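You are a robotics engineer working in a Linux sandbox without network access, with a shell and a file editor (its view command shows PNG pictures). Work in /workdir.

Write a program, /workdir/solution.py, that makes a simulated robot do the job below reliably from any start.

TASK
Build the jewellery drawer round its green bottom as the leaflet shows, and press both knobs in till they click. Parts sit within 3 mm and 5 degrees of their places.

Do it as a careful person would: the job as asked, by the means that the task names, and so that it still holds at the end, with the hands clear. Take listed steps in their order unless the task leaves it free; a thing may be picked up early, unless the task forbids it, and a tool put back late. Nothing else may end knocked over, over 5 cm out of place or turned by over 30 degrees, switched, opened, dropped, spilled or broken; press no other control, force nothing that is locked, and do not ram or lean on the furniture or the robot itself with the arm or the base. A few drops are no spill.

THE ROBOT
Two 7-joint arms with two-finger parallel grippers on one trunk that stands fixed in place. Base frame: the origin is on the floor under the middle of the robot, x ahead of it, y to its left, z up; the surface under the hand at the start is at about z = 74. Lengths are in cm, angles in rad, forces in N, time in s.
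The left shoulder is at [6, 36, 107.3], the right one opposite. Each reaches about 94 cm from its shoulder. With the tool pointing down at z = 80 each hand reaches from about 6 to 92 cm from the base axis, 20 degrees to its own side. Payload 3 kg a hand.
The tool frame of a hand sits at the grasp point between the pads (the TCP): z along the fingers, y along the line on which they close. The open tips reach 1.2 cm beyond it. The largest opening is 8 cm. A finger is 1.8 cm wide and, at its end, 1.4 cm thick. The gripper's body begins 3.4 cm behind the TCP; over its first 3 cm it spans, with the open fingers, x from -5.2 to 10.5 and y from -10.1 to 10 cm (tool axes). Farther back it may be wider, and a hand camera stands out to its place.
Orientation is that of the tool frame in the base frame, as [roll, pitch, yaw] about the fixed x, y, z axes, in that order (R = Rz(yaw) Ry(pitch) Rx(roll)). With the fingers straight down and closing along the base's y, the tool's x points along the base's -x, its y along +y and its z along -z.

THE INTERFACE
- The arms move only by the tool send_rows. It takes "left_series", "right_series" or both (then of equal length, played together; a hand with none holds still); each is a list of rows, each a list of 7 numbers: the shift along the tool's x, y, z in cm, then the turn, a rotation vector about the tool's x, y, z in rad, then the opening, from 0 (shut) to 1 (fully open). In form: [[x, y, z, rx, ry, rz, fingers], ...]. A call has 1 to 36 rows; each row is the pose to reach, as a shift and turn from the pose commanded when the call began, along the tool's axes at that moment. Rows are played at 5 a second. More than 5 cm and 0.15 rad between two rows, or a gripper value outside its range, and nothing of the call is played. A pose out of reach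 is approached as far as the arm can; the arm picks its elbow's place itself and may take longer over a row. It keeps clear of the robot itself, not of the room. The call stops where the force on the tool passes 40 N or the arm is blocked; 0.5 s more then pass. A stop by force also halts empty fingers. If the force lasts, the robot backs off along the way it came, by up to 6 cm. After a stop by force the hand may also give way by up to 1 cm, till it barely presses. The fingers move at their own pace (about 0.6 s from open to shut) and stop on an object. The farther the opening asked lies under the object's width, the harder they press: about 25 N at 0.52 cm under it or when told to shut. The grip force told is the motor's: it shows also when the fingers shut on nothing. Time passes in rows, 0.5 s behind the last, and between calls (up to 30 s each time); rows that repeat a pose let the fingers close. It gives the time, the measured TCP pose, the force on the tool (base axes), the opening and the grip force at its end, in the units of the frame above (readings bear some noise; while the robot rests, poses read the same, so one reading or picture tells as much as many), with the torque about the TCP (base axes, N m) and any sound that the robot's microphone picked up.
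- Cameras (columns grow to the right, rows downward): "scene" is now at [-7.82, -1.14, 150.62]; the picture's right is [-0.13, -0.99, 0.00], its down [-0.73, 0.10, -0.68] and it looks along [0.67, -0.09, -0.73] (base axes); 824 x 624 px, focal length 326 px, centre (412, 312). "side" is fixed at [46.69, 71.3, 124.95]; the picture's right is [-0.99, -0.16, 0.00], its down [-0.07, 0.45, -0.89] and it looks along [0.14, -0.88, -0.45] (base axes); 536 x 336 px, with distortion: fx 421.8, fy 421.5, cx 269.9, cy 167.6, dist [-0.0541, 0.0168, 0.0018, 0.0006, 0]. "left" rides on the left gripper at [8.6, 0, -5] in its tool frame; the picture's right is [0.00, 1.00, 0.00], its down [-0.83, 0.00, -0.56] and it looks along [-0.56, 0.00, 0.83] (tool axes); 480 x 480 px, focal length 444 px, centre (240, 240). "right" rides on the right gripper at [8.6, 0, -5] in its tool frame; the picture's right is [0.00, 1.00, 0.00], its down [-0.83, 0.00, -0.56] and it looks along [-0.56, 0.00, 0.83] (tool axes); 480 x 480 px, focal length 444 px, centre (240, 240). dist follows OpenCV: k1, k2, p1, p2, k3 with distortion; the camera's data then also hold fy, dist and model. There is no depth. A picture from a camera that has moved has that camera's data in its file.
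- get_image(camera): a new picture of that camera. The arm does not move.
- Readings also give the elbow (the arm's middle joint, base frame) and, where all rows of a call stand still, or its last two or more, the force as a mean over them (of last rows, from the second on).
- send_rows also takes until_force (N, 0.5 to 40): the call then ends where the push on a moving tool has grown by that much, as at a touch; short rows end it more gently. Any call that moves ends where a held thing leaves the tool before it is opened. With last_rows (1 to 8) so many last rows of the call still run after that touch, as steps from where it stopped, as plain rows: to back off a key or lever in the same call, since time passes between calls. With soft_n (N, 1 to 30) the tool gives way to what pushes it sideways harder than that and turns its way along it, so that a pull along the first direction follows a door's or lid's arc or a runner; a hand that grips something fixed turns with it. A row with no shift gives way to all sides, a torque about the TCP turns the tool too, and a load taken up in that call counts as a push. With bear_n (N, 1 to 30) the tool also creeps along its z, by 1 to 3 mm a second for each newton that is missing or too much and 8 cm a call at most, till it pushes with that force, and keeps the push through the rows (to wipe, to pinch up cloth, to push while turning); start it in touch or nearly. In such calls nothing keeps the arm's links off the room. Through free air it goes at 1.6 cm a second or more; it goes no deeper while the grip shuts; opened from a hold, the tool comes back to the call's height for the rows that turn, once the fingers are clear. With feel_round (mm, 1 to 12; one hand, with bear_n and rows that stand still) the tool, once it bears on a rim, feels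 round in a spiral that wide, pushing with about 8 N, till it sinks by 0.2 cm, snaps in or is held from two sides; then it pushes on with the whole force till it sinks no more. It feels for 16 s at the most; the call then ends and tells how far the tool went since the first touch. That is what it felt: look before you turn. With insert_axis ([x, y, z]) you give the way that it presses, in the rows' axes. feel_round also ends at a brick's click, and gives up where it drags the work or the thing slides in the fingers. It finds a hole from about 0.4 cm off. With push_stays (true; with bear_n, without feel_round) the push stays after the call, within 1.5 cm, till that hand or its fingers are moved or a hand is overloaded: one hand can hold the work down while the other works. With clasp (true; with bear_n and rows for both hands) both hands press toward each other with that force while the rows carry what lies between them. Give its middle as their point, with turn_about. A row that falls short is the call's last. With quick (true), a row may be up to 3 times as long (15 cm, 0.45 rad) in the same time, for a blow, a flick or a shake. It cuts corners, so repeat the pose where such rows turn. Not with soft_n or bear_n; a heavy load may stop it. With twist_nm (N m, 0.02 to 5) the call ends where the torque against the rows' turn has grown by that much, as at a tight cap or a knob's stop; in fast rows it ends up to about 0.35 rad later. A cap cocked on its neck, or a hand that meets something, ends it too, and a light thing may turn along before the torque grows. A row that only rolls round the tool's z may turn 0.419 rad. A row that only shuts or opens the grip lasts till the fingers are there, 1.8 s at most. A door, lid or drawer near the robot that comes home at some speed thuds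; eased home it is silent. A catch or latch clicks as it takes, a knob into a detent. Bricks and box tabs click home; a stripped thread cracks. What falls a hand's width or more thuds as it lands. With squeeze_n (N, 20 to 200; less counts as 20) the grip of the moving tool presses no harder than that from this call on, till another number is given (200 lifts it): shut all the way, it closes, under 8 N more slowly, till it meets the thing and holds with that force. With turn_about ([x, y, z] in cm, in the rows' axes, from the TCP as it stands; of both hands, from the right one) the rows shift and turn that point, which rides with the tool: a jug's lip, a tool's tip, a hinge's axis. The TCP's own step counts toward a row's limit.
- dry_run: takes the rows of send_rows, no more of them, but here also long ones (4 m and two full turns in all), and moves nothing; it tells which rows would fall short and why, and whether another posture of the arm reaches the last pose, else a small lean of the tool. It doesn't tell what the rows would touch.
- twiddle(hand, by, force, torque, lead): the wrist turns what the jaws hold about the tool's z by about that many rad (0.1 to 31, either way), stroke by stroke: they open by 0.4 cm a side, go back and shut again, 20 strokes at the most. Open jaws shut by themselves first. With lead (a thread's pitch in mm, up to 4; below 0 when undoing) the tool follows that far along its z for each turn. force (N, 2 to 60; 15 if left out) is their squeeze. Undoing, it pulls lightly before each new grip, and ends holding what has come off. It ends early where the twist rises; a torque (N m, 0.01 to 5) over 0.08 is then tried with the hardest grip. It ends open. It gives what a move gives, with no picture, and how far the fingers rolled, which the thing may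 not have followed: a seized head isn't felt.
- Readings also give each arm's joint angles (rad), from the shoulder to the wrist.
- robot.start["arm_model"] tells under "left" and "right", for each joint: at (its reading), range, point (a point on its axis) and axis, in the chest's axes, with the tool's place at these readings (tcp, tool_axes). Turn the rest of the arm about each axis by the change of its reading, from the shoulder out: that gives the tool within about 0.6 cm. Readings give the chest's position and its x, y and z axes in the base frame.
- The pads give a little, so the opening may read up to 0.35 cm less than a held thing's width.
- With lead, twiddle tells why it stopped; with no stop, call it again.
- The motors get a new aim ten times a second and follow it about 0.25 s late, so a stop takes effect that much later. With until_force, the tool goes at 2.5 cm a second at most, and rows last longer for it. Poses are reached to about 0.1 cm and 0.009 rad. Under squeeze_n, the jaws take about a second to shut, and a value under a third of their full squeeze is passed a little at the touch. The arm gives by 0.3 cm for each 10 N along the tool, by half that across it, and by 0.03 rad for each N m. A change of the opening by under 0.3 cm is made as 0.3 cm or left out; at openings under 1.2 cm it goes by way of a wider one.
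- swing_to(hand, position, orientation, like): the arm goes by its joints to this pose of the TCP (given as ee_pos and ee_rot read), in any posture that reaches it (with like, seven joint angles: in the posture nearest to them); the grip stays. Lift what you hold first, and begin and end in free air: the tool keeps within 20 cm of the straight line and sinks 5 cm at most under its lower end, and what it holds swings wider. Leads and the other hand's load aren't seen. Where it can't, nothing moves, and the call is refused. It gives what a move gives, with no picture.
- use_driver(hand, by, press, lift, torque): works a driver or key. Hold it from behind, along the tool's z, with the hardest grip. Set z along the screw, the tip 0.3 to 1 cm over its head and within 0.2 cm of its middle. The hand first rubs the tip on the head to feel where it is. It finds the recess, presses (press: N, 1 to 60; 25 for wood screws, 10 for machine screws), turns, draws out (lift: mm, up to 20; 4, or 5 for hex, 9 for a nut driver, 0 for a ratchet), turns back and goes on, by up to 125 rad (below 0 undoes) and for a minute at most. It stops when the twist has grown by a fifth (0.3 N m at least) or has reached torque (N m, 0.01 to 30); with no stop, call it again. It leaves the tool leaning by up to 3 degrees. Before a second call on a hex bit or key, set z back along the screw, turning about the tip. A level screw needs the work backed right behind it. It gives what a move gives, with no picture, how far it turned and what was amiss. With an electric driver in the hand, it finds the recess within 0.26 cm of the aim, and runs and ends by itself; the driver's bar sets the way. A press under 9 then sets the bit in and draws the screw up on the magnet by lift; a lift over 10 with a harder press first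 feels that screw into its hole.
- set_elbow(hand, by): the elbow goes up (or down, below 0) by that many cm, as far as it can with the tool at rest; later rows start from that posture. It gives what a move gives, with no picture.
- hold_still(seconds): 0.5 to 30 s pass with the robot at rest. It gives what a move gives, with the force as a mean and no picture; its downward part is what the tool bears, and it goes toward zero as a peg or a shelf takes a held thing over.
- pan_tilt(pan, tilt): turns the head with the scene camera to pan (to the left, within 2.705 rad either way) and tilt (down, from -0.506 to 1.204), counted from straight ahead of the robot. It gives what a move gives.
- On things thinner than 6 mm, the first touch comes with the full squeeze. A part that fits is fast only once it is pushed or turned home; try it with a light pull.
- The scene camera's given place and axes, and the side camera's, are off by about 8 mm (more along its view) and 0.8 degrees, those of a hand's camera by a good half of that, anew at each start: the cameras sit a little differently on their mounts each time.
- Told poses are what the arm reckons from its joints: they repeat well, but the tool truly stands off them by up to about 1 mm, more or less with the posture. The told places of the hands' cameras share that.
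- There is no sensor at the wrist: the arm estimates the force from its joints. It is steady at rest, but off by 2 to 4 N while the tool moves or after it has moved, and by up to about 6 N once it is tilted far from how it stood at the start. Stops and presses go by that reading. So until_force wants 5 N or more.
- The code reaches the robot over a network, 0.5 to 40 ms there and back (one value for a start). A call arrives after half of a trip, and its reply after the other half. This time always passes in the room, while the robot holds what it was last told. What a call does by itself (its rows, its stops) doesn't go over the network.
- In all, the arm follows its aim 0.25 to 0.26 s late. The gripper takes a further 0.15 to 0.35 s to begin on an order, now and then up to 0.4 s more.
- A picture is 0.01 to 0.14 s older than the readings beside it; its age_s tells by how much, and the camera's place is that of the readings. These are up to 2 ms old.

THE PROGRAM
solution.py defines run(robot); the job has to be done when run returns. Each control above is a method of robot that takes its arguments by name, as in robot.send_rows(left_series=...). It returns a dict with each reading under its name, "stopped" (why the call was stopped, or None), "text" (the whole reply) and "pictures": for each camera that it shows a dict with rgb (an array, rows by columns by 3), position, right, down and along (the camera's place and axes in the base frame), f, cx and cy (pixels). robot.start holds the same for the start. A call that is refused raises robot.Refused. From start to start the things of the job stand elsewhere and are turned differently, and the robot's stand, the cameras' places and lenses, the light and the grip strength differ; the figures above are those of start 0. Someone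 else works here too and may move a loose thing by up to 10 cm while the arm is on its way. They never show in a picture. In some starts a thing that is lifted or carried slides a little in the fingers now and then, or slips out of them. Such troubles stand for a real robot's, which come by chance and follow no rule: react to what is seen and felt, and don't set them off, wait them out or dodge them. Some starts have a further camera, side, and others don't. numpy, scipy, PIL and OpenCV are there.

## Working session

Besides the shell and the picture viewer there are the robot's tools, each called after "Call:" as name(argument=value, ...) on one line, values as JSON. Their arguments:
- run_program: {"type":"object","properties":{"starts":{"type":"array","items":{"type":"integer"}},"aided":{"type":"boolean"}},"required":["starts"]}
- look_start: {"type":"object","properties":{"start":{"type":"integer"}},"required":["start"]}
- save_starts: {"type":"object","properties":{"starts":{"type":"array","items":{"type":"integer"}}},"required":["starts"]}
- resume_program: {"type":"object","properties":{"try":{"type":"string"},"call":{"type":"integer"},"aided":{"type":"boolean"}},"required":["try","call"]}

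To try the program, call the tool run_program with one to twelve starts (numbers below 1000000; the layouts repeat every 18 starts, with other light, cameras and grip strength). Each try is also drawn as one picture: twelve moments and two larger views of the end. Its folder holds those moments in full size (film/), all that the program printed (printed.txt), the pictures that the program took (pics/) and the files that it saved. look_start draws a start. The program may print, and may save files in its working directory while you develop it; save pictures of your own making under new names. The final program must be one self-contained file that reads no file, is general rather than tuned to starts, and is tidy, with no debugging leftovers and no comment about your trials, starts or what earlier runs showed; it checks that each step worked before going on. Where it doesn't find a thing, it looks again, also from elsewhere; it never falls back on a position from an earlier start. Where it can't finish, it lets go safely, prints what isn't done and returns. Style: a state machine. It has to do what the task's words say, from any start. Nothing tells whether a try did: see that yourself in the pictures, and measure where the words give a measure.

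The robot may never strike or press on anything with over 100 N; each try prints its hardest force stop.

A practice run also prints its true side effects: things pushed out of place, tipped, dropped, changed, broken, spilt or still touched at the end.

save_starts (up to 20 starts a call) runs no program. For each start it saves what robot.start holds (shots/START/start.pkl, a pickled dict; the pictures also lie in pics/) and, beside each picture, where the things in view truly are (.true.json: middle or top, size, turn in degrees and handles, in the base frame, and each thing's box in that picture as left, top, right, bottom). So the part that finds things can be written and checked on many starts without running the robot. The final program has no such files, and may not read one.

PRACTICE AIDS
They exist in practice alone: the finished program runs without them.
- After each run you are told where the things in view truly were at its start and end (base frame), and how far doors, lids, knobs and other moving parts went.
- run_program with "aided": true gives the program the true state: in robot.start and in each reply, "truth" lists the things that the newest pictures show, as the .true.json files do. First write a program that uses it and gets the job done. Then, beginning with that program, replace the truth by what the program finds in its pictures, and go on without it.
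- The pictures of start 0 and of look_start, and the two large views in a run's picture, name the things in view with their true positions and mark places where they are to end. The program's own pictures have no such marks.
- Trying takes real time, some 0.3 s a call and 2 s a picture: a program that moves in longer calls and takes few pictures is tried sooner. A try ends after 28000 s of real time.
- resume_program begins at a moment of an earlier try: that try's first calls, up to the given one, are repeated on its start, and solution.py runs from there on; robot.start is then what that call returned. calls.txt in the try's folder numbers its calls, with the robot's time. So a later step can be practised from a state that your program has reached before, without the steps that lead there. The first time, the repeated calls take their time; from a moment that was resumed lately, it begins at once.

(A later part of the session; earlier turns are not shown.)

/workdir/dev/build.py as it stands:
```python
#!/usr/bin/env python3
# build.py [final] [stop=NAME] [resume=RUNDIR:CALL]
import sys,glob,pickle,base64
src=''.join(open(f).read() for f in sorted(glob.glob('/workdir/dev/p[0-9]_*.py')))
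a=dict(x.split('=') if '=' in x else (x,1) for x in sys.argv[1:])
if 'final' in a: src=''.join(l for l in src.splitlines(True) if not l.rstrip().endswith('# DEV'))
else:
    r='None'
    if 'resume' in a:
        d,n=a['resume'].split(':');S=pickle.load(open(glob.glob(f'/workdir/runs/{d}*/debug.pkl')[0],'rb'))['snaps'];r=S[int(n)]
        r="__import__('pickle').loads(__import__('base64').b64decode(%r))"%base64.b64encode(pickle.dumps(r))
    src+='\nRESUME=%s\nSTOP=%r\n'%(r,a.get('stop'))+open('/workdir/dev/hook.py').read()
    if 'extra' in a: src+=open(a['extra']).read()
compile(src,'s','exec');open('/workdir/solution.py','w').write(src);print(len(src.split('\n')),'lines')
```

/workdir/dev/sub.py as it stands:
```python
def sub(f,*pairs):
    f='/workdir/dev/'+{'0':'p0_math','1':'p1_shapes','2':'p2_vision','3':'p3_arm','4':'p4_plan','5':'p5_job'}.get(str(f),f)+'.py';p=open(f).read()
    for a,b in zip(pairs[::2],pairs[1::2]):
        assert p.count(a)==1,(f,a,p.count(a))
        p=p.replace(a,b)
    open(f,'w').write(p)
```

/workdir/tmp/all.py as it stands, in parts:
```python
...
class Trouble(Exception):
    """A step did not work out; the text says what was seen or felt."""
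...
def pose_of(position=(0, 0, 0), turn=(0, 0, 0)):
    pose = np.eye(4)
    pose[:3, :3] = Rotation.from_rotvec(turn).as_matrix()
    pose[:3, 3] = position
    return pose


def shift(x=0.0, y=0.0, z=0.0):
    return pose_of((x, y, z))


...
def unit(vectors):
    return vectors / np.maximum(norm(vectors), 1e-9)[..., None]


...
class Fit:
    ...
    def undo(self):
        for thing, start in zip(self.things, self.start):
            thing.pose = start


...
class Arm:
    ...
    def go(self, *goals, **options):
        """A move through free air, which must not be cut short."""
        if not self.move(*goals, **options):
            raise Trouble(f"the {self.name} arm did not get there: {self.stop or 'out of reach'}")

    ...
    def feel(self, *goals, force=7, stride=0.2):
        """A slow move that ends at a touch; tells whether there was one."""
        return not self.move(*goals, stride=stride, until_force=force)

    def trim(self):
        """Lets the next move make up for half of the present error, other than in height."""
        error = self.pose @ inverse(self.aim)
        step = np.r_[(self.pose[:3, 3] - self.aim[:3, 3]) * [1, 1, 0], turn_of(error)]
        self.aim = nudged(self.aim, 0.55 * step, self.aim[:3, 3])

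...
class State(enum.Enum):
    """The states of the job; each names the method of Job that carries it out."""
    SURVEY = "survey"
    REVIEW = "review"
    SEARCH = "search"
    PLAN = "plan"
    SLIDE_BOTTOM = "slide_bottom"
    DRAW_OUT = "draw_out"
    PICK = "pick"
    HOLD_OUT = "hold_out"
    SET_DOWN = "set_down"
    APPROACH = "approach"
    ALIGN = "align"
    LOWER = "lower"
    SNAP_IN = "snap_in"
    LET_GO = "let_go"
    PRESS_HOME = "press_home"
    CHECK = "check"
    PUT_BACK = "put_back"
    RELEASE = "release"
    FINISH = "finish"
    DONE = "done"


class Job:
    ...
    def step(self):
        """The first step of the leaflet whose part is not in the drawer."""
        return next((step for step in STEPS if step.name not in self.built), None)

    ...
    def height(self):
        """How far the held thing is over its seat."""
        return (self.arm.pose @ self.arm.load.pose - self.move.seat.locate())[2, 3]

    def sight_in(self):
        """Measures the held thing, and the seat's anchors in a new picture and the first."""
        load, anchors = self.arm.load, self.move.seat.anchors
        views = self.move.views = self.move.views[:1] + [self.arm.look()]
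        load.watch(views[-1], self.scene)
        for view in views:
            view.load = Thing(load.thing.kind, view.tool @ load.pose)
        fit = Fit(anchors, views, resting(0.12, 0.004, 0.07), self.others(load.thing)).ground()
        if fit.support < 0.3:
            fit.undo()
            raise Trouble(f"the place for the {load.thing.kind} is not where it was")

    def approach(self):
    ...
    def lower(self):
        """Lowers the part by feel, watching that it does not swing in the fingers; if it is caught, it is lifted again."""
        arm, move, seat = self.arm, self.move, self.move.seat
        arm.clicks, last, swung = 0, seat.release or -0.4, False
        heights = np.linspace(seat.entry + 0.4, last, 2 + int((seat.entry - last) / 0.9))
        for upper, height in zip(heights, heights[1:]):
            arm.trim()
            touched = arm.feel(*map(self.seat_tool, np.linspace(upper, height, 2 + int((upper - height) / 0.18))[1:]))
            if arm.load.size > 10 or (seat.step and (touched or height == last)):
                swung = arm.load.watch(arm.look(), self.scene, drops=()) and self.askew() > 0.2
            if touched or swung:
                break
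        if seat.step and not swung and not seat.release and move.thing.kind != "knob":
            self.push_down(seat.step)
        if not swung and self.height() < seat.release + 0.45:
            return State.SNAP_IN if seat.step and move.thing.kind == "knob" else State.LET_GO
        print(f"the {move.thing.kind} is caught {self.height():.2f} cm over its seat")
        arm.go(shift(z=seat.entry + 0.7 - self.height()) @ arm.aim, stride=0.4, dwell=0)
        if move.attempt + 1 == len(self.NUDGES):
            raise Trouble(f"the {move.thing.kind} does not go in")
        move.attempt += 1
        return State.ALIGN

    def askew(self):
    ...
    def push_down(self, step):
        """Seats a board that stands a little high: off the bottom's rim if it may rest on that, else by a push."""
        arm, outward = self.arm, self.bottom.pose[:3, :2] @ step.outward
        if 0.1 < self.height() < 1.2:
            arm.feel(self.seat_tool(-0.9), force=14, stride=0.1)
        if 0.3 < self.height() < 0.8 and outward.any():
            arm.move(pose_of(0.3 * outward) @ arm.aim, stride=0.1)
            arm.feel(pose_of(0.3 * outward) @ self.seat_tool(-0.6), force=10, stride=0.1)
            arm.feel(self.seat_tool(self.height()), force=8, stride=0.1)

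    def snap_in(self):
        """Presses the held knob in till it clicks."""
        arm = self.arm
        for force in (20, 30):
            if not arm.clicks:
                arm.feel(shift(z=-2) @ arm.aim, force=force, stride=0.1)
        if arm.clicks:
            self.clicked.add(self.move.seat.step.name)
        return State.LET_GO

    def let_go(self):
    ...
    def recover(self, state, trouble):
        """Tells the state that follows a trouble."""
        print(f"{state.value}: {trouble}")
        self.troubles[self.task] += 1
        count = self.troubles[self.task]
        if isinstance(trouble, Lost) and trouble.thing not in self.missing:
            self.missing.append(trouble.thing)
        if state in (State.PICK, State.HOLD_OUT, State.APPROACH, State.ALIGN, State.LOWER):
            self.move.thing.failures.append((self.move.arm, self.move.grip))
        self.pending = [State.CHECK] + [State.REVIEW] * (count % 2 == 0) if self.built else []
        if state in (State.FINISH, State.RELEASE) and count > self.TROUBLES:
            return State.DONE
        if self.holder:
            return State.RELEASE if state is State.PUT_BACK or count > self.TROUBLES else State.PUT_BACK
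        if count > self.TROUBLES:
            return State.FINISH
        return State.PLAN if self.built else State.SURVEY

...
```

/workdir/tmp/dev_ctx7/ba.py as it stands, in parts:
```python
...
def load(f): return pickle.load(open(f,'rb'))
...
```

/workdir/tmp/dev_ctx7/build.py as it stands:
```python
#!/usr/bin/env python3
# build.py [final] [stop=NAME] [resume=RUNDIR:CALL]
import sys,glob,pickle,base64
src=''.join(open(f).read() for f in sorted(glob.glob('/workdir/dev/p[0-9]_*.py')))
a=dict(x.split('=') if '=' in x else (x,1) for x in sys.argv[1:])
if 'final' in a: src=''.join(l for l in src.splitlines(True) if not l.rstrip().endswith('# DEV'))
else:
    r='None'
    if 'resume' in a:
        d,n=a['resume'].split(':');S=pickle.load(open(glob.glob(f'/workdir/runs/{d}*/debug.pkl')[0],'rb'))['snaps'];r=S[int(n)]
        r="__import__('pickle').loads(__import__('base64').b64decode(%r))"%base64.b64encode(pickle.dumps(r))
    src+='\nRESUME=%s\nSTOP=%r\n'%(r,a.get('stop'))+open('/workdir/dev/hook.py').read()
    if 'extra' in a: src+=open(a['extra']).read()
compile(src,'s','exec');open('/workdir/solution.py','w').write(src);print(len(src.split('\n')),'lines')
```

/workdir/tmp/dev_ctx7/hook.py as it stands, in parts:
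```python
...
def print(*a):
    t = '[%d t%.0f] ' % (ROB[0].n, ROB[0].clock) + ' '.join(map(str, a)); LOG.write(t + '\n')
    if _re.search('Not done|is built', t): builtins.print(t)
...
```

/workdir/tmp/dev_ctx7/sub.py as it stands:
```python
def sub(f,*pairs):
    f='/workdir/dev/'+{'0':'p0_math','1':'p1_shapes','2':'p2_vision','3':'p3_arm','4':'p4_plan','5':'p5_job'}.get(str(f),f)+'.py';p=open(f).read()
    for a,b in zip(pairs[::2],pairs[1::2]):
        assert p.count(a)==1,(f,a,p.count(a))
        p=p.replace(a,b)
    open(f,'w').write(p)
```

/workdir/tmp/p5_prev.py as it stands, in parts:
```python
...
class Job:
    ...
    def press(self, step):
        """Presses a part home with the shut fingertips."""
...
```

```bash
cd /workdir && sed -n 335,480p dev/p5_job.py
```

```text
    def moves_onward(self, thing, step, arms):
        """Moves that take an upright part into the drawer, or a lying knob into the stand."""
        scene = self.others(thing)
        if thing.upright:
            count = LIKE_TURNED.get(step.kind, 1)
            seats = [Seat(lambda turn=turn: guided_pose(step, self.built) @ spin(Z, turn), list(self.built.values()),
                          step.entry, step.release, step)
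                     for turn in np.arange(count) * 2 * np.pi / count]
            yield from plan_moves(thing, upright_grips(step.kind, step.hold), seats, arms, scene)
        elif thing.kind == "knob" and abs(thing.pose[2, 2]) < 0.3:
            thing.pose = thing.pose @ spin(Z, np.arctan2(-thing.pose[2, 1], -thing.pose[2, 0]))
            for leans, askew in (((0.85, 0.75), 0.1), ((-0.5,), 0.12), ((0.65, -0.4), 0.22)):
                yield from itertools.islice(plan_moves(thing, knob_grips(leans), self.stand_seats(askew), arms, scene), 8)

    def stand_seats(self, lean):
        """The free holes of the stand, for a knob that comes leaning toward the upright hand."""
        stand, askew = self.stand, shift(z=0.45) @ spin(Y, lean) @ shift(z=-0.45)
        return [Seat(lambda pose=hole @ spin(Z, turn) @ askew: stand.pose @ pose, [stand], 0.7, 0.28, rests=inverse(askew))
                for hole in HOLES if room(carry(stand.pose @ hole, [[0, 0, 1.4]]), self.loose) > 1
                for turn in np.arange(12) * np.pi / 6]

    def moves_to_hand(self, thing):
        """Moves that take a lying board by its edges and hold it out upright for the other hand."""
        if thing.shape.size.max() < 10 or abs(thing.pose[2, 2]) > 0.7:
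            return
        scene, length = self.others(thing), thing.shape.size.argmax()
        grips = [grip for grip in square_grips(thing) if abs(grip.tool[2, 1]) > 0.99
                 and abs(grip.tool[length, 3] - HOLDS[thing.kind][0][0][length]) > 5.9]
        for grip in usable(thing, with_skews(thing, grips), self.arms, scene):
            for arm in self.arms:
                tools = [shift(x, y * arm.side, 92) @ spin(X, arm.side * np.pi / 2) @ spin(Z, roll)
                         for x, y, roll in itertools.product((58, 50, 66), (0, 12, -12), (0, np.pi))]
                seats = [Seat(lambda pose=tool @ inverse(grip.tool): pose, offer=True,
                              cost=-0.1 * min(norm(tool[:2, 3] - self.site[:2, 3]), 20))
                         for tool in tools if (tool @ inverse(grip.tool))[2, 2] > 0]
                yield from itertools.islice(plan_moves(thing, [grip], seats, [arm], scene), 3)

    def moves_from_hand(self, step):
        """Moves by which the free hand takes over the board that the other holds out."""
        thing = self.holder.load.thing
        if step and thing.kind == step.kind:
            yield from self.moves_onward(thing, step, [self.arm])
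        yield from self.moves_aside(thing, [self.arm], grips=list(upright_grips(thing.kind, 0)))

    def moves_aside(self, thing, arms, step=None, grips=None):
        """Moves that lay a thing on a free spot: more upright if that can be, and so that a step can go on."""
        scene = self.others(thing)
        crowd = scene + [Thing("site", pose, BUILDING_SITE) for pose in (self.site, self.bottom.pose) if pose is not None]
        options = stances(thing.kind)
        present = max(options, key=lambda stance: stance[2, :3] @ thing.pose[2, :3])
        for stance in [stance for stance in options if stance[2, 2] > present[2, 2] + 0.3] + [present]:
            places = free_places(thing, stance, self.mat, crowd, arms)
            landed = [replace(grip, landing=landing(thing.shape, grip, stance)) for grip in grips or square_grips(thing)]
            landed = [grip for grip in landed if grip.landing is not None]
            for grip in usable(thing, landed if grips else with_skews(thing, landed), arms, scene):
                seats = [Seat(lambda pose=place @ grip.landing: pose, rests=inverse(grip.landing) @ stance, cost=cost)
                         for cost, place in places]
                moves = itertools.islice(plan_moves(thing, [grip], seats, arms, scene), 60)
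                yield from itertools.islice((move for move in moves if not step or stance is not options[0]
                                             or self.leads_on(thing, move.seat.locate() @ move.seat.rests, step)), 5)

    def leads_on(self, thing, pose, step):
        """Whether a step could go on if a thing lay at a pose."""
        before, thing.pose = thing.pose, pose
        move = next(self.moves_onward(thing, step, self.arms), None)
        thing.pose = before
        return move is not None

    # -- states: moving things

    def slide_bottom(self):
        """Draws the bottom to the site under the fingertips, stroke by stroke."""
        bottom = self.bottom
        for stroke in range(16):
            self.track(bottom, self.views_of(bottom.middle, 30, 1), 0.7 if stroke else 0.3)
            if off_site(bottom.pose, self.site) < 0.7:
                self.site = bottom.pose
                self.approved.add("bottom")
                return State.CHECK
            scene = self.others(bottom)
            touches = ((plan_touch([point], 3.0, way, yaw_of(bottom.pose), self.arms, scene), way, pose)
                       for point, way, pose in plan_strokes(bottom, self.site, scene))
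            touch, way, pose = next((option for option in touches if option[0]), (None, None, None))
            if not touch:
                break
            self.drag(bottom, touch, 3.0, way, wrap(yaw_of(pose) - yaw_of(bottom.pose)))
            bottom.pose = pose
        self.site = None
        raise Trouble("the bottom does not get to its site")

    def draw_out(self):
        """Draws the next part, which the fingers cannot get round, into the open."""
        for thing in self.unracked:
            if thing.kind == self.step.kind and thing.corners[:, 2].min() < TABLE + 0.4:
                for touch, way in plan_drags(thing, self.mat, self.arms, self.others(thing)):
                    self.drag(thing, touch, 0.0, way)
                    thing.pose = pose_of(way) @ thing.pose
                    self.track(thing, self.close_views(thing, 2), 0.5)
                    return State.PLAN
        raise Trouble(f"the hands find no way to move the {self.step.kind}")

    def drag(self, thing, touch, opening, way, turn=0.0):
        """Presses the fingertips on a thing and takes it along."""
        arm, tool = touch
        self.use(arm)
        self.travel(shift(z=1.2) @ tool, opening)
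        if not arm.feel(shift(z=-0.6) @ tool, force=6):
            raise Lost(thing, "is not under the fingers")
        arm.move(shift(z=-0.35) @ arm.aim, stride=0.2)
        arm.move(nudged(arm.aim, np.r_[way, turn * Z], arm.aim[:3, 3]), stride=0.4)
        arm.go(shift(z=1.5) @ arm.aim, stride=0.4)

    def pick(self):
        """Goes in on a thing by the hand's camera and grips it."""
        thing, grip, seat = self.move.thing, self.move.grip, self.move.seat
        arm, planned = self.use(self.move.arm), thing.middle
        self.travel(grip.on(thing) @ shift(z=-9))
        first = arm.look()
        self.track(thing, [first], 0.25)
        if norm(thing.middle - planned) > 0.5:
            return State.PLAN
        arm.opening = grip.opening
        arm.go(grip.on(thing) @ shift(z=-3.2), stride=1.2, dwell=3)
        self.track(thing, [first, arm.look()], 0.08)
        tool = grip.on(thing)
        arm.settle(tool @ shift(z=-2.2), np.zeros((1, 3)), 0.09)
        if arm.feel(tool, force=8, stride=0.3):
            short = arm.pose[2, 3] - tool[2, 3]
            if short > 0.3:
                arm.go(arm.aim @ shift(z=-3), stride=1)
                raise Lost(thing, "is not free for the fingers")
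            arm.move(shift(z=max(short, 0) + 0.08) @ tool, dwell=2)
        arm.grip(0, squeeze_n=25 if thing.shape.colour == "red" else 60)
        if not -0.4 < arm.gap - grip.width < 0.25:
            gap = arm.gap
            arm.grip(grip.opening)
            raise Lost(thing, f"is not in the fingers, which have shut to {gap:.1f} cm")
        giver, origin = self.arms[1], thing.pose
        if giver.load:
            origin = None
            giver.grip(8)
            giver.go(giver.aim @ shift(z=-8), giver.rest)
        arm.load = Load(thing, grip, origin, arm.look(), self.scene)
        arm.go(shift(z=1.2) @ arm.aim, stride=0.3, dwell=0)
        return State.HOLD_OUT if seat.offer else State.APPROACH if seat.anchors else State.SET_DOWN
```

```bash
cd /workdir && cat dev/stats.py dev/score.py && cat tmp/s1.py | head -60
```

```text
import sys,glob,pickle,numpy as np,collections
np.set_printoptions(precision=2,suppress=True,linewidth=200)
P={'drawer face':[(0,-6.7,2.5)],'drawer end':[(0,6.4,2.5)],'drawer side':[(-9.8,.7,2.5),(9.8,.7,2.5)],'long divider':[(0,0,1.75)],'short divider':[(-3.2,0,1.75),(3.2,0,1.75)],'ring roll':[(-6.4,v,1.85) for v in(-1.25,-3.1,-4.95)],'watch pillow':[(6.4,-3.1,2.3)],'small cover':[(0,-3.1,2.9),(0,3.1,2.9)],'drawer pull':[(-5.8,-8,2.9),(5.8,-8,2.9)],'ebony knob':[(0,-3.1,3.75),(0,3.1,3.75)]}
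E=collections.defaultdict(list);TL=collections.defaultdict(list)
for p in sys.argv[1:]:
  for d in sorted(glob.glob(f'/workdir/runs/{p}*')):
    if 'is built' not in open(d+'/log.txt').read(): continue
    D=pickle.load(open(d+'/debug.pkl','rb'));T=D['views'][max(D['views'])]['truth']
    if not T: continue
    b=[t for t in T if t['name']=='lined drawer bottom'][0]
    f=[t for t in T if t['name'] in P and 'knob' not in t['name']]
    a=np.radians(b['yaw']+np.mean([(t['yaw']-b['yaw']+90)%180-90 for t in f if 'drawer' in t['name'] or 'div' in t['name']]));a=a if np.sin(a)<0 else a+np.pi
    R=np.array([[np.cos(a),np.sin(a),0],[-np.sin(a),np.cos(a),0],[0,0,1]])
    for t in T:
        if t['name'] in P:
            q=R@(np.array(t['centre'])-[*b['centre'][:2],74]);k=int(np.argmin([np.linalg.norm(q-x) for x in P[t['name']]]));E[t['name'],k].append(q-P[t['name']][k]);TL[t['name'],k].append(t['tilt'])
for k in sorted(E): e=np.array(E[k]);print('%-18s'%(k[0]+str(k[1])),len(e),'mean',e.mean(0),'sd',e.std(0),'max %.2f'%np.linalg.norm(e,axis=1).max(),'tilt',max(TL[k]))
import sys,glob,pickle,re,numpy as np
def score(d):
    D=pickle.load(open(d+'/debug.pkl','rb'));L=open(d+'/log.txt').read()
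    last={}
    for n in sorted(D['views']):
        T=D['views'][n]['truth']
        if sum(t['name'] in('drawer side','drawer face','drawer end','lined drawer bottom') for t in T)>=4: last=T
    out=''
    if last:
        b=[t for t in last if t['name']=='lined drawer bottom'][0];a=np.radians(b['yaw']);a=a if np.sin(a)<0 else a+np.pi
        R=np.array([[np.cos(a),np.sin(a),0],[-np.sin(a),np.cos(a),0],[0,0,1]])
        P={'drawer face':[(0,-6.7,2.5)],'drawer end':[(0,6.4,2.5)],'drawer side':[(-9.8,.7,2.5),(9.8,.7,2.5)],'long divider':[(0,0,1.75)],'short divider':[(-3.2,0,1.75),(3.2,0,1.75)],'ring roll':[(-6.4,v,1.85) for v in(-1.25,-3.1,-4.95)],'watch pillow':[(6.4,-3.1,2.3)],'small cover':[(0,-3.1,2.9),(0,3.1,2.9)],'drawer pull':[(-5.8,-8,2.9),(5.8,-8,2.9)],'ebony knob':[(0,-3.1,3.75),(0,3.1,3.75)]}
        E=[]
        for t in last:
            if t['name'] in P:
                p=R@(np.array(t['centre'])-[*b['centre'][:2],74]);e=min(np.linalg.norm(p-q) for q in P[t['name']]);dy=(t['yaw']-b['yaw']+90)%180-90
                E.append((e,t['name'],t['tilt'],0 if 'knob' in t['name'] else dy))
        out='%d parts seen, worst %.2f %s tilt %d yaw %d'%(len(E),*max(E)[:2],max(e[2] for e in E),max(abs(e[3]) for e in E))
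    print(d.split('/')[-1],out,'snaps',L.count('heard: snap'))
    for l in L.split('\n'):
        m=re.search(r'FLAW (.*): off \[(.*)\] turned (.*) support (.*) free (.*) rise (.*) proud',l)
        if m:
            if max(map(abs,map(float,m[2].split())))<.17 and float(m[4])>.45 and float(m[5])-float(m[4])<.12: continue
            print('   ',l[:170])
        elif l.startswith('['): print('   ',l[:170])
        elif 'Error' in l or 'File "' in l or 'REFUSED' in l: print('   ',l[:170])
    if ' FLIP' in L: print('    FLIP x',L.count(' FLIP'))
for p in sys.argv[1:]:
    for d in sorted(glob.glob(f'/workdir/runs/{p}*')): score(d)
exec(open('/workdir/dev/dbg.py').read())
import collections
np.set_printoptions(precision=2,suppress=True)
P={'face':('drawer face',(0,-6.7)),'left side':('drawer side',(-9.8,.7)),'right side':('drawer side',(9.8,.7)),'end':('drawer end',(0,6.4)),'long divider':('long divider',(0,0))}
E=collections.defaultdict(list);RUN=collections.defaultdict(list)
for pre in sys.argv[1:]:
 for d in sorted(glob.glob(f'runs/{pre}*')):
    R=Run(d.split('/')[1]);seen=set();last=None
    for n,S in sorted(R.S.items()):
        k=len(S['built'])
        if S['state']!='plan' or k in seen or k<6: continue
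        seen.add(k);m=max(v for v in R.V if v<=n);T=R.V[m]['truth'];b=[t for t in T if t['name']=='lined drawer bottom']
        if not b: continue
        b=np.array(b[0]['centre'])[:2];Rm=S['built']['bottom'][1][:2,:2].T;o=[]
        for name,(tn,q) in P.items():
            c=[np.array(t['centre'])[:2] for t in T if t['name']==tn];own=S['built'][name][1][:2,3]
            c=min(c,key=lambda x:norm(x-own),default=None)
            if c is not None and norm(c-own)<1: o.append(Rm@(c-b)-q)
        o=np.mean(o,0);last=b if last is None else last
        E[k].append(np.r_[o,Rm@(b-last)]);last=b
for k in sorted(E): e=np.array(E[k]);print(k,STEPS[k-2].name.ljust(14),len(e),'frame-bottom',e.mean(0)[:2],e.std(0)[:2],'bottom moved',e.mean(0)[2:],e.std(0)[2:])
```

```bash
cd /workdir && grep -n "snap" runs/023_start53/log.txt | head; cat dev/ctx.py
```

```text
2108:== snap_in #930 
2109:  #931 t1183 r n21 until=20 p[62.32  3.21 78.66] F[-0.  1.  2.] gap1.28 stopped in row 18: TOUCH heard: snap
2224:== snap_in #1007 
2225:  #1008 t1286 r n21 until=20 p[68.56  4.29 78.62] F[2. 0. 1.] gap1.28 stopped in row 17: TOUCH heard: snap
[ctx7] run 023 aided 10/10 (49-55,57,60,62). Added DRAW_OUT, hemmed_in, novelty, wrist bend. dev/stats.py RUN.. = mean true offsets of parts vs bottom (frame was +0.11 v, -0.07 u)
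import sys,glob,re
# ctx.py RUN from to [nofit]
d=glob.glob(f'/workdir/runs/{sys.argv[1]}*')[0];a,b=int(sys.argv[2]),int(sys.argv[3]);n=0
for l in open(d+'/log.txt'):
    m=re.match(r'\s*#(\d+)|\[(\d+) |== \w+ #(\d+)|\s*fit\d+ .*?(\d+)\] sup',l)
    if m: n=max(n,int(next(g for g in m.groups() if g)))
    if a<=n<=b and not(len(sys.argv)>4 and l.startswith('  fit')): print(l.rstrip()[:150])
```

```bash
cd /workdir && ls runs/024_start53; cat runs/024_start53/printed.txt | head -40; cat runs/024_start53/calls.txt | tail -12; grep -h "until=30\|until=20\|until=14" runs/023_*/log.txt | cut -c1-150 | head -90
```

```text
calls.txt
film
film.png
pics
printed.txt
solution.py
start [63.16  6.56 78.27] [-3. -1.  0.] 
push10 [63.13  6.49 77.19] [-2.  1.  4.] 
[([64.7, 6.8, 75.9], 1), ([65.3, 3.7, 75.7], 0)]
push14 [63.11  6.47 77.02] [-2.  1.  3.] stopped in row 9 (le
[([64.8, 6.8, 75.7], 0), ([65.3, 3.7, 75.7], 0)]
313 400.3 s send_rows
314 400.3 s get_image
315 402.5 s send_rows
316 402.6 s get_image
317 404.5 s send_rows
318 404.6 s get_image
319 406.0 s send_rows
320 406.0 s get_image
321 409.0 s send_rows
322 409.0 s get_image
323 411.4 s send_rows
324 411.4 s get_image
  #297 t382 l n11 until=14 p[57.84 -7.05 77.03] F[1. 1. 0.] gap0.54 stopped in row 9: TOUCH 
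  #890 t1151 r n21 until=20 p[56.19 -9.97 78.92] F[ 1. -1.  5.] gap1.28 stopped in row 11: TOUCH heard: snap
  #984 t1275 r n21 until=20 p[ 62.47 -10.56  78.79] F[ 2.  1. -0.] gap1.26 stopped in row 13: TOUCH heard: snap
  #1023 t1328 r n21 until=20 p[51.91 -3.65 80.25] F[ 0. -0.  3.] gap0.00 stopped in row 10: TOUCH 
  #1063 t1382 r n21 until=20 p[ 50.77 -15.31  80.24] F[-1. -1.  1.] gap0.04 stopped in row 11: TOUCH 
  #141 t198 l n12 until=14 p[60.22  5.13 78.52] F[-1.  1.  2.] gap0.95 stopped in row 8: TOUCH 
  #386 t523 l n5 until=14 p[39.96 22.15 78.3 ] F[0. 4. 8.] gap1.01  
  #510 t662 l n22 until=14 p[59.7  -1.77 76.84] F[-2. -0.  1.] gap0.55 stopped in row 19: TOUCH 
  #1120 t1409 r n21 until=20 p[58.2  -4.97 78.91] F[ 1. -1.  2.] gap1.25 stopped in row 12: TOUCH heard: snap
  #1217 t1527 r n21 until=20 p[64.43 -5.24 78.7 ] F[ 1. -1.  0.] gap1.25 stopped in row 15: TOUCH heard: snap
  #1259 t1591 l n21 until=20 p[53.56  1.09 80.21] F[-2.  0.  4.] gap0.00 stopped in row 11: TOUCH 
  #1299 t1647 l n21 until=20 p[ 53.07 -10.51  80.22] F[-2. -0.  1.] gap0.00 stopped in row 11: TOUCH 
  #849 t1076 r n21 until=20 p[ 62.46 -10.27  78.97] F[-1. -0.  3.] gap1.27 stopped in row 15: TOUCH 
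  #850 t1080 r n21 until=30 p[ 62.67 -10.19  78.6 ] F[-1. -2.  3.] gap1.27 stopped in row 21: TOUCH heard: snap
  #939 t1192 r n21 until=20 p[ 68.97 -10.22  78.8 ] F[-2. -1.  1.] gap1.27 stopped in row 13: TOUCH heard: snap
  #980 t1252 r n21 until=20 p[57.91 -4.27 80.23] F[-2. -2.  0.] gap0.00 stopped in row 11: TOUCH 
  #1019 t1311 r n21 until=20 p[ 57.6  -15.93  80.2 ] F[-3. -0.  2.] gap0.00 stopped in row 10: TOUCH 
  #411 t507 l n22 until=14 p[ 59.44 -13.9   76.91] F[-1.  1.  2.] gap0.56 stopped in row 20: TOUCH 
  #668 t824 r n21 until=20 p[ 58.16 -10.67  78.63] F[-1.  2.  1.] gap1.26 stopped in row 21: TOUCH heard: snap
  #760 t946 r n21 until=20 p[ 64.57 -10.61  78.61] F[-2.  1.  2.] gap1.29 stopped in row 15: TOUCH heard: snap
  #802 t1008 r n21 until=20 p[53.44 -4.99 80.22] F[0. 0. 1.] gap0.00 stopped in row 10: TOUCH 
  #838 t1062 r n21 until=20 p[ 53.41 -16.57  80.19] F[ 0. -1.  1.] gap0.00 stopped in row 10: TOUCH 
  #385 t477 l n7 until=14 p[66.62 28.82 77.46] F[-3.  0. -1.] gap0.56 stopped in row 5: TOUCH 
  #931 t1183 r n21 until=20 p[62.32  3.21 78.66] F[-0.  1.  2.] gap1.28 stopped in row 18: TOUCH heard: snap
  #1008 t1286 r n21 until=20 p[68.56  4.29 78.62] F[2. 0. 1.] gap1.28 stopped in row 17: TOUCH heard: snap
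  #1046 t1343 r n21 until=20 p[56.65  7.93 80.24] F[ 0. -1.  0.] gap0.00 stopped in row 12: TOUCH 
  #1113 t1440 r n21 until=20 p[58.82 -3.52 80.22] F[ 0.  0. -1.] gap0.00 stopped in row 9: TOUCH 
  #405 t530 l n21 until=14 p[ 63.85 -14.64  76.83] F[0. 1. 1.] gap0.55 stopped in row 20: TOUCH 
  #707 t915 r n21 until=20 p[ 62.7  -11.23  78.94] F[-0. -2.  2.] gap1.25 stopped in row 15: TOUCH 
  #708 t920 r n21 until=30 p[ 62.89 -11.17  78.62] F[-2. -2.  2.] gap1.25 stopped in row 20: TOUCH heard: snap
  #798 t1042 r n21 until=20 p[ 69.21 -11.14  78.99] F[-1. -1.  1.] gap1.25 stopped in row 15: TOUCH 
  #799 t1046 r n21 until=30 p[ 69.39 -11.09  78.62] F[-2. -1.  2.] gap1.25 stopped in row 21: TOUCH heard: snap
  #840 t1102 r n21 until=20 p[58.35 -5.55 80.18] F[-1. -2. -2.] gap0.00 stopped in row 10: TOUCH 
  #880 t1162 l n21 until=20 p[ 58.39 -17.2   80.24] F[0. 1. 2.] gap0.00 stopped in row 12: TOUCH 
  #602 t769 r n21 until=20 p[62.23  0.64 78.65] F[0. 0. 2.] gap1.30 stopped in row 14: TOUCH heard: snap
  #683 t871 r n21 until=20 p[68.7   0.56 78.61] F[-2.  2. 20.] gap1.28  heard: snap
  #723 t934 l n21 until=20 p[57.77  6.67 80.21] F[ 1. -1.  2.] gap0.00 stopped in row 10: TOUCH 
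  #787 t1023 l n21 until=20 p[57.41 -4.94 80.24] F[-1. -1.  2.] gap0.00 stopped in row 11: TOUCH 
  #324 t421 l n12 until=14 p[64.79 -1.28 76.98] F[-1.  1.  1.] gap0.56 stopped in row 9: TOUCH 
  #661 t838 r n21 until=20 p[63.95 -4.85 78.64] F[-0.  2.  1.] gap1.29 stopped in row 14: TOUCH heard: snap
  #741 t947 r n21 until=20 p[70.24 -4.12 78.77] F[-3. -0. -0.] gap1.29 stopped in row 14: TOUCH 
  #742 t951 r n21 until=30 p[70.43 -4.06 78.61] F[-2.  1.  2.] gap1.29 stopped in row 20: TOUCH heard: snap
  #814 t1059 r n21 until=20 p[58.75  0.5  80.24] F[-2.  2. -0.] gap0.00 stopped in row 12: TOUCH 
  #855 t1120 r n21 until=20 p[ 59.88 -11.11  80.28] F[-3. -2. -2.] gap0.00 stopped in row 11: TOUCH 
  #315 t410 l n22 until=14 p[62.52 -2.62 76.76] F[-0.  0.  0.] gap0.56 stopped in row 19: TOUCH 
  #664 t852 r n21 until=20 p[61.35 -5.65 78.7 ] F[0. 2. 1.] gap1.26 stopped in row 15: TOUCH heard: snap
  #840 t1068 r n21 until=20 p[67.66 -5.43 78.69] F[-0.  2.  1.] gap1.26 stopped in row 16: TOUCH heard: snap
  #907 t1166 l n21 until=20 p[56.43 -0.15 80.25] F[-1.  2.  2.] gap0.00 stopped in row 9: TOUCH 
  #950 t1236 r n21 until=20 p[ 56.89 -11.69  80.24] F[-2.  1.  2.] gap0.00 stopped in row 9: TOUCH 
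  #698 t911 r n21 until=20 p[64.24 -1.11 78.75] F[-1. -0.  0.] gap1.25 stopped in row 14: TOUCH heard: snap
  #781 t1018 r n21 until=20 p[70.39 -1.38 78.71] F[-1.  0.  2.] gap1.28 stopped in row 17: TOUCH heard: snap
  #820 t1075 r n21 until=20 p[59.61  5.08 80.26] F[-0. -1.  2.] gap0.00 stopped in row 11: TOUCH 
  #857 t1125 r n21 until=20 p[58.79 -6.44 80.35] F[ 1.  0. -1.] gap0.00 stopped in row 10: TOUCH 
```

```bash
cd /workdir && python3 dev/ctx.py 023_start52 60 92 nofit; tail -5 runs/023_start52/printed.txt
```

```text
  #60 t109 r n9  p[ 50.03 -36.    82.3 ] F[-1.  1.  0.] gap1.26
  #61 t111 r n7  p[ 50.02 -35.97  77.45] F[-0.  1.  0.] gap1.26
  #62 t114 r n13 until=6 p[ 50.02 -35.99  75.41] F[0. 1. 1.] gap1.26 stopped in row 12: TOUCH
== let_go #62
  #63 t116 r n6  p[ 50.02 -35.99  75.41] F[0. 1. 1.] gap2.24
  #64 t118 r n9  p[ 50.01 -35.98  80.6 ] F[-1.  1. -1.] gap2.24
  #67 t120 r n3  p[ 49.99 -35.99  83.73] F[ 0.  0. -0.] gap2.24
  #68 t121 r n7  p[ 52.28 -33.9   86.96] F[ 0. -1. -1.] gap8.01
  #70 t123 r n5  p[ 49.57 -36.58  87.44] F[-1. -0. -0.] gap8.01
== plan #71
== slide_bottom #71
  #73 t126 r n11  p[62.49 -7.97 95.42] F[ 0.  1. -1.] gap8.01
  #75 t128 r n6  p[ 60.16 -10.11  83.74] F[1. 1. 0.] gap3.00
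  #76 t130 r n8  p[ 60.1  -10.14  76.82] F[1. 0. 0.] gap3.00
  #77 t132 r n10 until=6 p[ 60.15 -10.14  75.68] F[ 0. -1.  0.] gap3.00 stopped in row 7: TOUCH
  #78 t133 r n3  p[ 60.19 -10.12  75.68] F[0. 1. 0.] gap3.00 stopped in row 3: the force on the tool passed its limit at 40 N (the readings are from a
  #79 t134 r n5  p[ 61.27 -11.14  75.71] F[0. 0. 0.] gap3.00
  #80 t136 r n5  p[ 61.22 -11.11  77.18] F[-1.  1. -1.] gap3.00
  #82 t138 r n5  p[ 61.23 -11.12  83.77] F[ 0. -1. -1.] gap3.00
  #83 t139 r n7  p[63.88 -9.71 95.47] F[-0.  0.  0.] gap8.01
  #85 t141 r n5  p[ 60.04 -10.13  83.85] F[ 0.  0. -1.] gap2.97
  #86 t143 r n8  p[ 60.1  -10.14  76.89] F[-0. -1.  0.] gap2.97
  #87 t145 r n10 until=6 p[ 60.14 -10.18  75.72] F[0. 2. 2.] gap2.97 stopped in row 8: TOUCH
  #88 t146 r n3  p[ 60.17 -10.16  75.69] F[-2.  0.  8.] gap2.97
  #89 t148 r n5  p[ 61.22 -11.05  75.69] F[-2.  2.  7.] gap2.97
  #90 t150 r n5  p[ 61.16 -11.12  76.85] F[ 1.  0. -1.] gap2.97
  #92 t151 r n5  p[ 61.18 -11.16  83.77] F[ 0.  0. -1.] gap2.97
[851 t1077] The drawer is built and both knobs have clicked.
```

```bash
cd /workdir && cat > tmp/e.py <<'EOF'
import sys; sys.path.insert(0,'/workdir/dev')
from sub import sub
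sub(3,'''    def trim(self):''','''    def press(self, force):
        """Pushes down with a force and eases off; it aims a little inward, since the loaded arm gives outward."""
        inward = unit((self.shoulder - self.pose[:3, 3]) * [1, 1, 0])
        if not self.feel(pose_of(2.4 * (0.15 * inward - Z)) @ self.aim, force=force, stride=0.1):
            self.move(self.pose)

    def trim(self):''')
sub(5,'''    SNAP_IN = "snap_in"
''','''    SNAP_IN = "snap_in"
    BACK_OUT = "back_out"
''',
'''        arm.move(shift(z=-0.35) @ arm.aim, stride=0.2)''','''        arm.move(shift(z=-0.35) @ arm.aim, stride=0.1)''',
'''            fit.undo()
            raise Trouble(f"the place for the {load.thing.kind} is not where it was")''',
'''            fit.undo()
            if fit.count > 40:
                raise Trouble(f"the place for the {load.thing.kind} is not where it was")''',
'''        """Lowers the part by feel, watching that it does not swing in the fingers; if it is caught, it is lifted again."""''',
'''        """Lowers the part by feel, watching that it does not swing in the fingers."""''',
'''        if seat.step and not swung and not seat.release and move.thing.kind != "knob":
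            self.push_down(seat.step)
        if not swung and self.height() < seat.release + 0.45:
            return State.SNAP_IN if seat.step and move.thing.kind == "knob" else State.LET_GO
        print(f"the {move.thing.kind} is caught {self.height():.2f} cm over its seat")
        arm.go(shift(z=seat.entry + 0.7 - self.height()) @ arm.aim, stride=0.4, dwell=0)
        if move.attempt + 1 == len(self.NUDGES):
            raise Trouble(f"the {move.thing.kind} does not go in")
        move.attempt += 1
        return State.ALIGN
''','''        if swung:
            return State.BACK_OUT
        if seat.step and move.thing.kind == "knob":
            return State.SNAP_IN if self.height() < 0.54 + 0.06 * move.attempt else State.BACK_OUT
        if seat.step and not seat.release:
            self.push_down(seat.step)
        return State.LET_GO if self.height() < seat.release + 0.45 else State.BACK_OUT
''',
'''        if 0.1 < self.height() < 1.2:''','''        if 0.1 < self.height() < 1.7:''',
'''                arm.feel(shift(z=-2) @ arm.aim, force=force, stride=0.1)
        if arm.clicks:
            self.clicked.add(self.move.seat.step.name)
        return State.LET_GO
''','''                arm.press(force)
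        if arm.clicks:
            self.clicked.add(self.move.seat.step.name)
        return State.LET_GO if arm.clicks or self.height() < 0.3 else State.BACK_OUT

    def back_out(self):
        """Lifts a part that is caught on its way in, for another try."""
        arm, move = self.arm, self.move
        print(f"the {move.thing.kind} is caught {self.height():.2f} cm over its seat")
        arm.go(shift(z=move.seat.entry + 0.7 - self.height()) @ arm.aim, stride=0.4, dwell=0)
        if move.attempt + 1 == len(self.NUDGES):
            raise Trouble(f"the {move.thing.kind} does not go in")
        move.attempt += 1
        return State.ALIGN
''',
'''                    arm.feel(shift(z=-2) @ arm.aim, force=force, stride=0.1)
                self.proud''','''                    arm.press(force)
                self.proud''',
'''State.ALIGN, State.LOWER):''','''State.ALIGN, State.LOWER, State.BACK_OUT):''')
EOF
python3 tmp/e.py && python3 dev/build.py; cat dev/p4_plan.py | sed -n 1,140p
```

```text
2541 lines

# ------------------------------------------------------------------------------------ the leaflet

@dataclass
class Step:
    """One part's place in the drawer: u runs along the face, v from front to back.

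    mates name the parts that guide it, each with a point (u, v) and the ways in which it guides.
    entry is the height over its seat at which the part first meets another, release the height at
    which the fingers have to let go. dodge has rows of (height, u, v): shifts that keep it off the
    rims on the way in. dip has rows of (height, ahead, down) for a board that goes in with its far
    end first. outward is the way that takes it off the bottom's rim; hold picks one of its grips.
    """
    name: str
    kind: str
    place: tuple
    mates: list
    entry: float
    release: float = 0.0
    dodge: list = ((0, 0, 0),)
    dip: list = ((0, 0, 0),)
    outward: tuple = (0, 0)
    hold: int = 0


def leaflet_steps():
    sides = (("left", -1), ("right", 1))

    def walls(u, v, left, right, front, back):
        return ([(name, u, v + d, "u") for name in (left, right) for d in (-2, 2)]
                + [(name, u + d, v, "v") for name in (front, back) for d in (-2, 2)])

    mates = [("bottom", u, -6, "uv") for u in (-9, 9)]
    steps = [Step("face", "face", (0, -6.7, 0), mates, 1.0, dodge=[(0.05, 0, 0), (0.6, 0, -0.25)], outward=(0, -1))]
    for (name, s), guide in zip(sides, ("face", "left side")):
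        mates = [("face", 9.8 * s, -6.3, "uv"), (guide, 9.8 * s, 6.4, "u"), ("bottom", 9.8 * s, 6.4, "u")]
        steps.append(Step(f"{name} side", f"{name} side", (9.8 * s, 0.7, 0), mates, 5.0,
                          dodge=[(3.4, 0, 0), (4.6, 0, 0.12)], outward=(s, 0)))
    mates = [(f"{name} side", 9.6 * s, 6.4, "uv") for name, s in sides]
    steps.append(Step("end", "end", (0, 6.4, 0), mates, 5.0, outward=(0, 1)))
    dip = [(3.2, 0, 0), (3.8, 0.1, 0.4), (4.35, 0.1, 0.4), (4.5, -0.18, 0.4)]
    mates = [(f"{name} side", 9.5 * s, 0, "uv") for name, s in sides]
    steps.append(Step("long divider", "long divider", (0, 0, 0.5), mates, 4.9, dip=dip))
    for name, s in sides:
        mates = [("face", 3.2 * s, -6, "uv"), ("end", 3.2 * s, 6, "uv"), ("long divider", 3.2 * s, 0, "u")]
        steps.append(Step(f"{name} divider", "short divider", (3.2 * s, 0, 0.5), mates, 4.9, dip=dip))
    for name, v, wall, release, off_wall, hold in (
            ("back roll", -1.25, "long divider", 1.35, (0.04, -0.2, -0.2), 0),
            ("middle roll", -3.1, "long divider", 1.55, (0.04, -0.1, -0.1), 0),
            ("front roll", -4.95, "face", 2.45, (0, 0, 0.2), 1)):
        dodge = list(zip((1.5, 2.1, 2.9, 4.1), (0, -0.1, -0.1, 0.2), np.take(off_wall, [0, 1, 1, 2])))
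        mates = walls(-6.4, v, "left side", "left divider", wall, wall)
        steps.append(Step(name, "roll", (-6.4, v, 0.5), mates, 4.5, release, dodge, hold=hold))
    mates = walls(6.4, -3.1, "right divider", "right side", "face", "long divider")
    dodge = [(1.2, 0, 0), (1.9, 0.08, -0.08), (2.9, 0.08, -0.08), (4.1, -0.2, 0.2)]
    steps.append(Step("pillow", "pillow", (6.4, -3.1, 0.5), mates, 4.5, 0.9, dodge))
    for name, s, wall in (("front", -1, "face"), ("back", 1, "end")):
        mates = walls(0, 3.1 * s, "left divider", "right divider", wall, "long divider")
        dodge = [(1.0, 0, 0), (2.2, 0, -0.2 * s)]
        steps.append(Step(f"{name} cover", "cover", (0, 3.1 * s, 2.4), mates, 2.6, 0.38, dodge))
    for name, s in (("front", -1), ("back", 1)):
        mates = [(f"{name} cover", u, 3.1 * s, "uv") for u in (-2, 2)]
        steps.append(Step(f"{name} knob", "knob", (0, 3.1 * s, 2.8), mates, 0.6))
    for name, s in sides:
        mates = [("face", 5.8 * s + d, -7.3, "uv") for d in (-2, 2)]
        steps.append(Step(f"{name} pull", "pull", (5.8 * s, -8.0, 0.8), mates, 4.2, 1.2, [(2.6, 0, 0), (3.8, 0, -0.1)]))
    return steps


STEPS = leaflet_steps()
PLACES = {"bottom": np.eye(4), **{step.name: shift(*step.place) for step in STEPS}}

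KIT = [  # what looks alike, how many there are, how it rests
    (["leaflet"], 1, STANDING), (["bottom"], 1, STANDING), (["face"], 1, STANDING), (["end"], 1, RACKED),
    (["left side", "right side"], 2, RACKED), (["long divider"], 1, RACKED), (["short divider"], 2, RACKED),
    (["pillow"], 1, STANDING), (["roll"], 3, STANDING), (["cover"], 2, STANDING), (["stand"], 1, STANDING),
    (["pull"], 2, STANDING), (["knob"], 2, LYING)]
RACKS = [(["end"], 1.5), (["long divider"], 1.1), (["left side", "right side", "short divider"], 1.2)]
DRAWER = Shape([box(10.3, (-6, 8), (0, 5)), box(11.3, (-7.5, -5.9), (0, 5)), box(6.6, (-9, -7), (0, 5))])
BUILDING_SITE = Shape([box(12.7, (-10.4, 9.4), (0, 5))])
DRAWER_POINTS = wire(DRAWER.solids, 0.7)


def rack_under(things, height):
    """The rack in which some things stand side by side."""
    frame = level(things[0].pose)
    frame[2, 3] = TABLE
    corners = carry(inverse(frame), np.vstack([thing.corners for thing in things]))
    (x0, y0, _), (x1, y1, _) = corners.min(0) - 0.9, corners.max(0) + 0.9
    return Thing("rack", frame, Shape([box((x0, x1), (y0, y1), (0, height))]))


def drawer_frame(name, thing, near):
    """The drawer's frame as one built-in part has it, of the like ones the nearest to a given frame."""
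    count = LIKE_TURNED.get(thing.kind, 1)
    turn = yaw_of(near) - yaw_of(thing.pose)
    turn = turn if thing.kind == "knob" else np.rint(turn * count / (2 * np.pi)) * 2 * np.pi / count
    return level(thing.pose @ spin(Z, turn)) @ inverse(PLACES[name])


def guided_pose(step, built):
    """The pose at which a part best meets its mates as they now stand."""
    frame = built["bottom"].pose
    rows, offsets = list(0.01 * np.eye(3)), [0.0] * 3
    for name, u, v, ways in step.mates:
        moved = carry(inverse(frame) @ drawer_frame(name, built[name], frame), [u, v, 0]) - [u, v, 0]
        for axis, row in enumerate(([1, 0, -v], [0, 1, u])):
            if "uv"[axis] in ways:
                rows.append(row)
                offsets.append(moved[axis])
    du, dv, turn = np.linalg.lstsq(np.array(rows), np.array(offsets), rcond=None)[0]
    return level(frame) @ shift(du, dv) @ spin(Z, turn) @ PLACES[step.name]


def misfit(step, part, built):
    """How far a part lies off its place, as a share of what will do; a roll is shoved home by the next."""
    frame = drawer_frame(step.name, part, built["bottom"].pose)
    off = inverse(guided_pose(step, built)) @ frame @ PLACES[step.name]
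    return max(norm(off[:2, 3]) / (0.6 if step.kind == "roll" else 0.27),
               abs(yaw_of(off)) / min(0.08, 0.6 / part.shape.size.max()))


# ------------------------------------------------------------------------------------------ grips

LEANS = (0, -0.15, 0.15, -0.3, 0.3, -0.45, 0.45, 0.6)
ALONG_X, ALONG_Y = -np.pi / 2, 0.0
HOLDS = {  # where the fingertips go, the way they close, the width between them
    "face": [((0, 0, 3.2), ALONG_Y, 1.6)],
    "left side": [((0, -2.0, 3.2), ALONG_X, 1.0)],
    "right side": [((0, -2.0, 3.2), ALONG_X, 1.0)],
    "end": [((0, 0, 3.2), ALONG_Y, 1.0)],
    "long divider": [((0, 0, 1.15), ALONG_Y, 0.6)],
    "short divider": [((0, 1.6, 1.15), ALONG_X, 0.6)],
    "roll": [((0, 0, 1.35), ALONG_Y, 1.8), ((0, 0, 2.2), ALONG_X, 5.7)],
    "pillow": [((0, 0, 2.3), ALONG_X, 2.6)],
    "cover": [((0, 0, 0.5), ALONG_X, 6.6)],
    "knob": [((0, 0, 0.95), ALONG_Y, 1.3)],
    "pull": [((0, 0, 3.15), ALONG_Y, 2.0)],
}
PAD = np.mgrid[-0.7:0.71:0.14, 0:1, -0.5:1.11:0.1].reshape(3, -1).T
```

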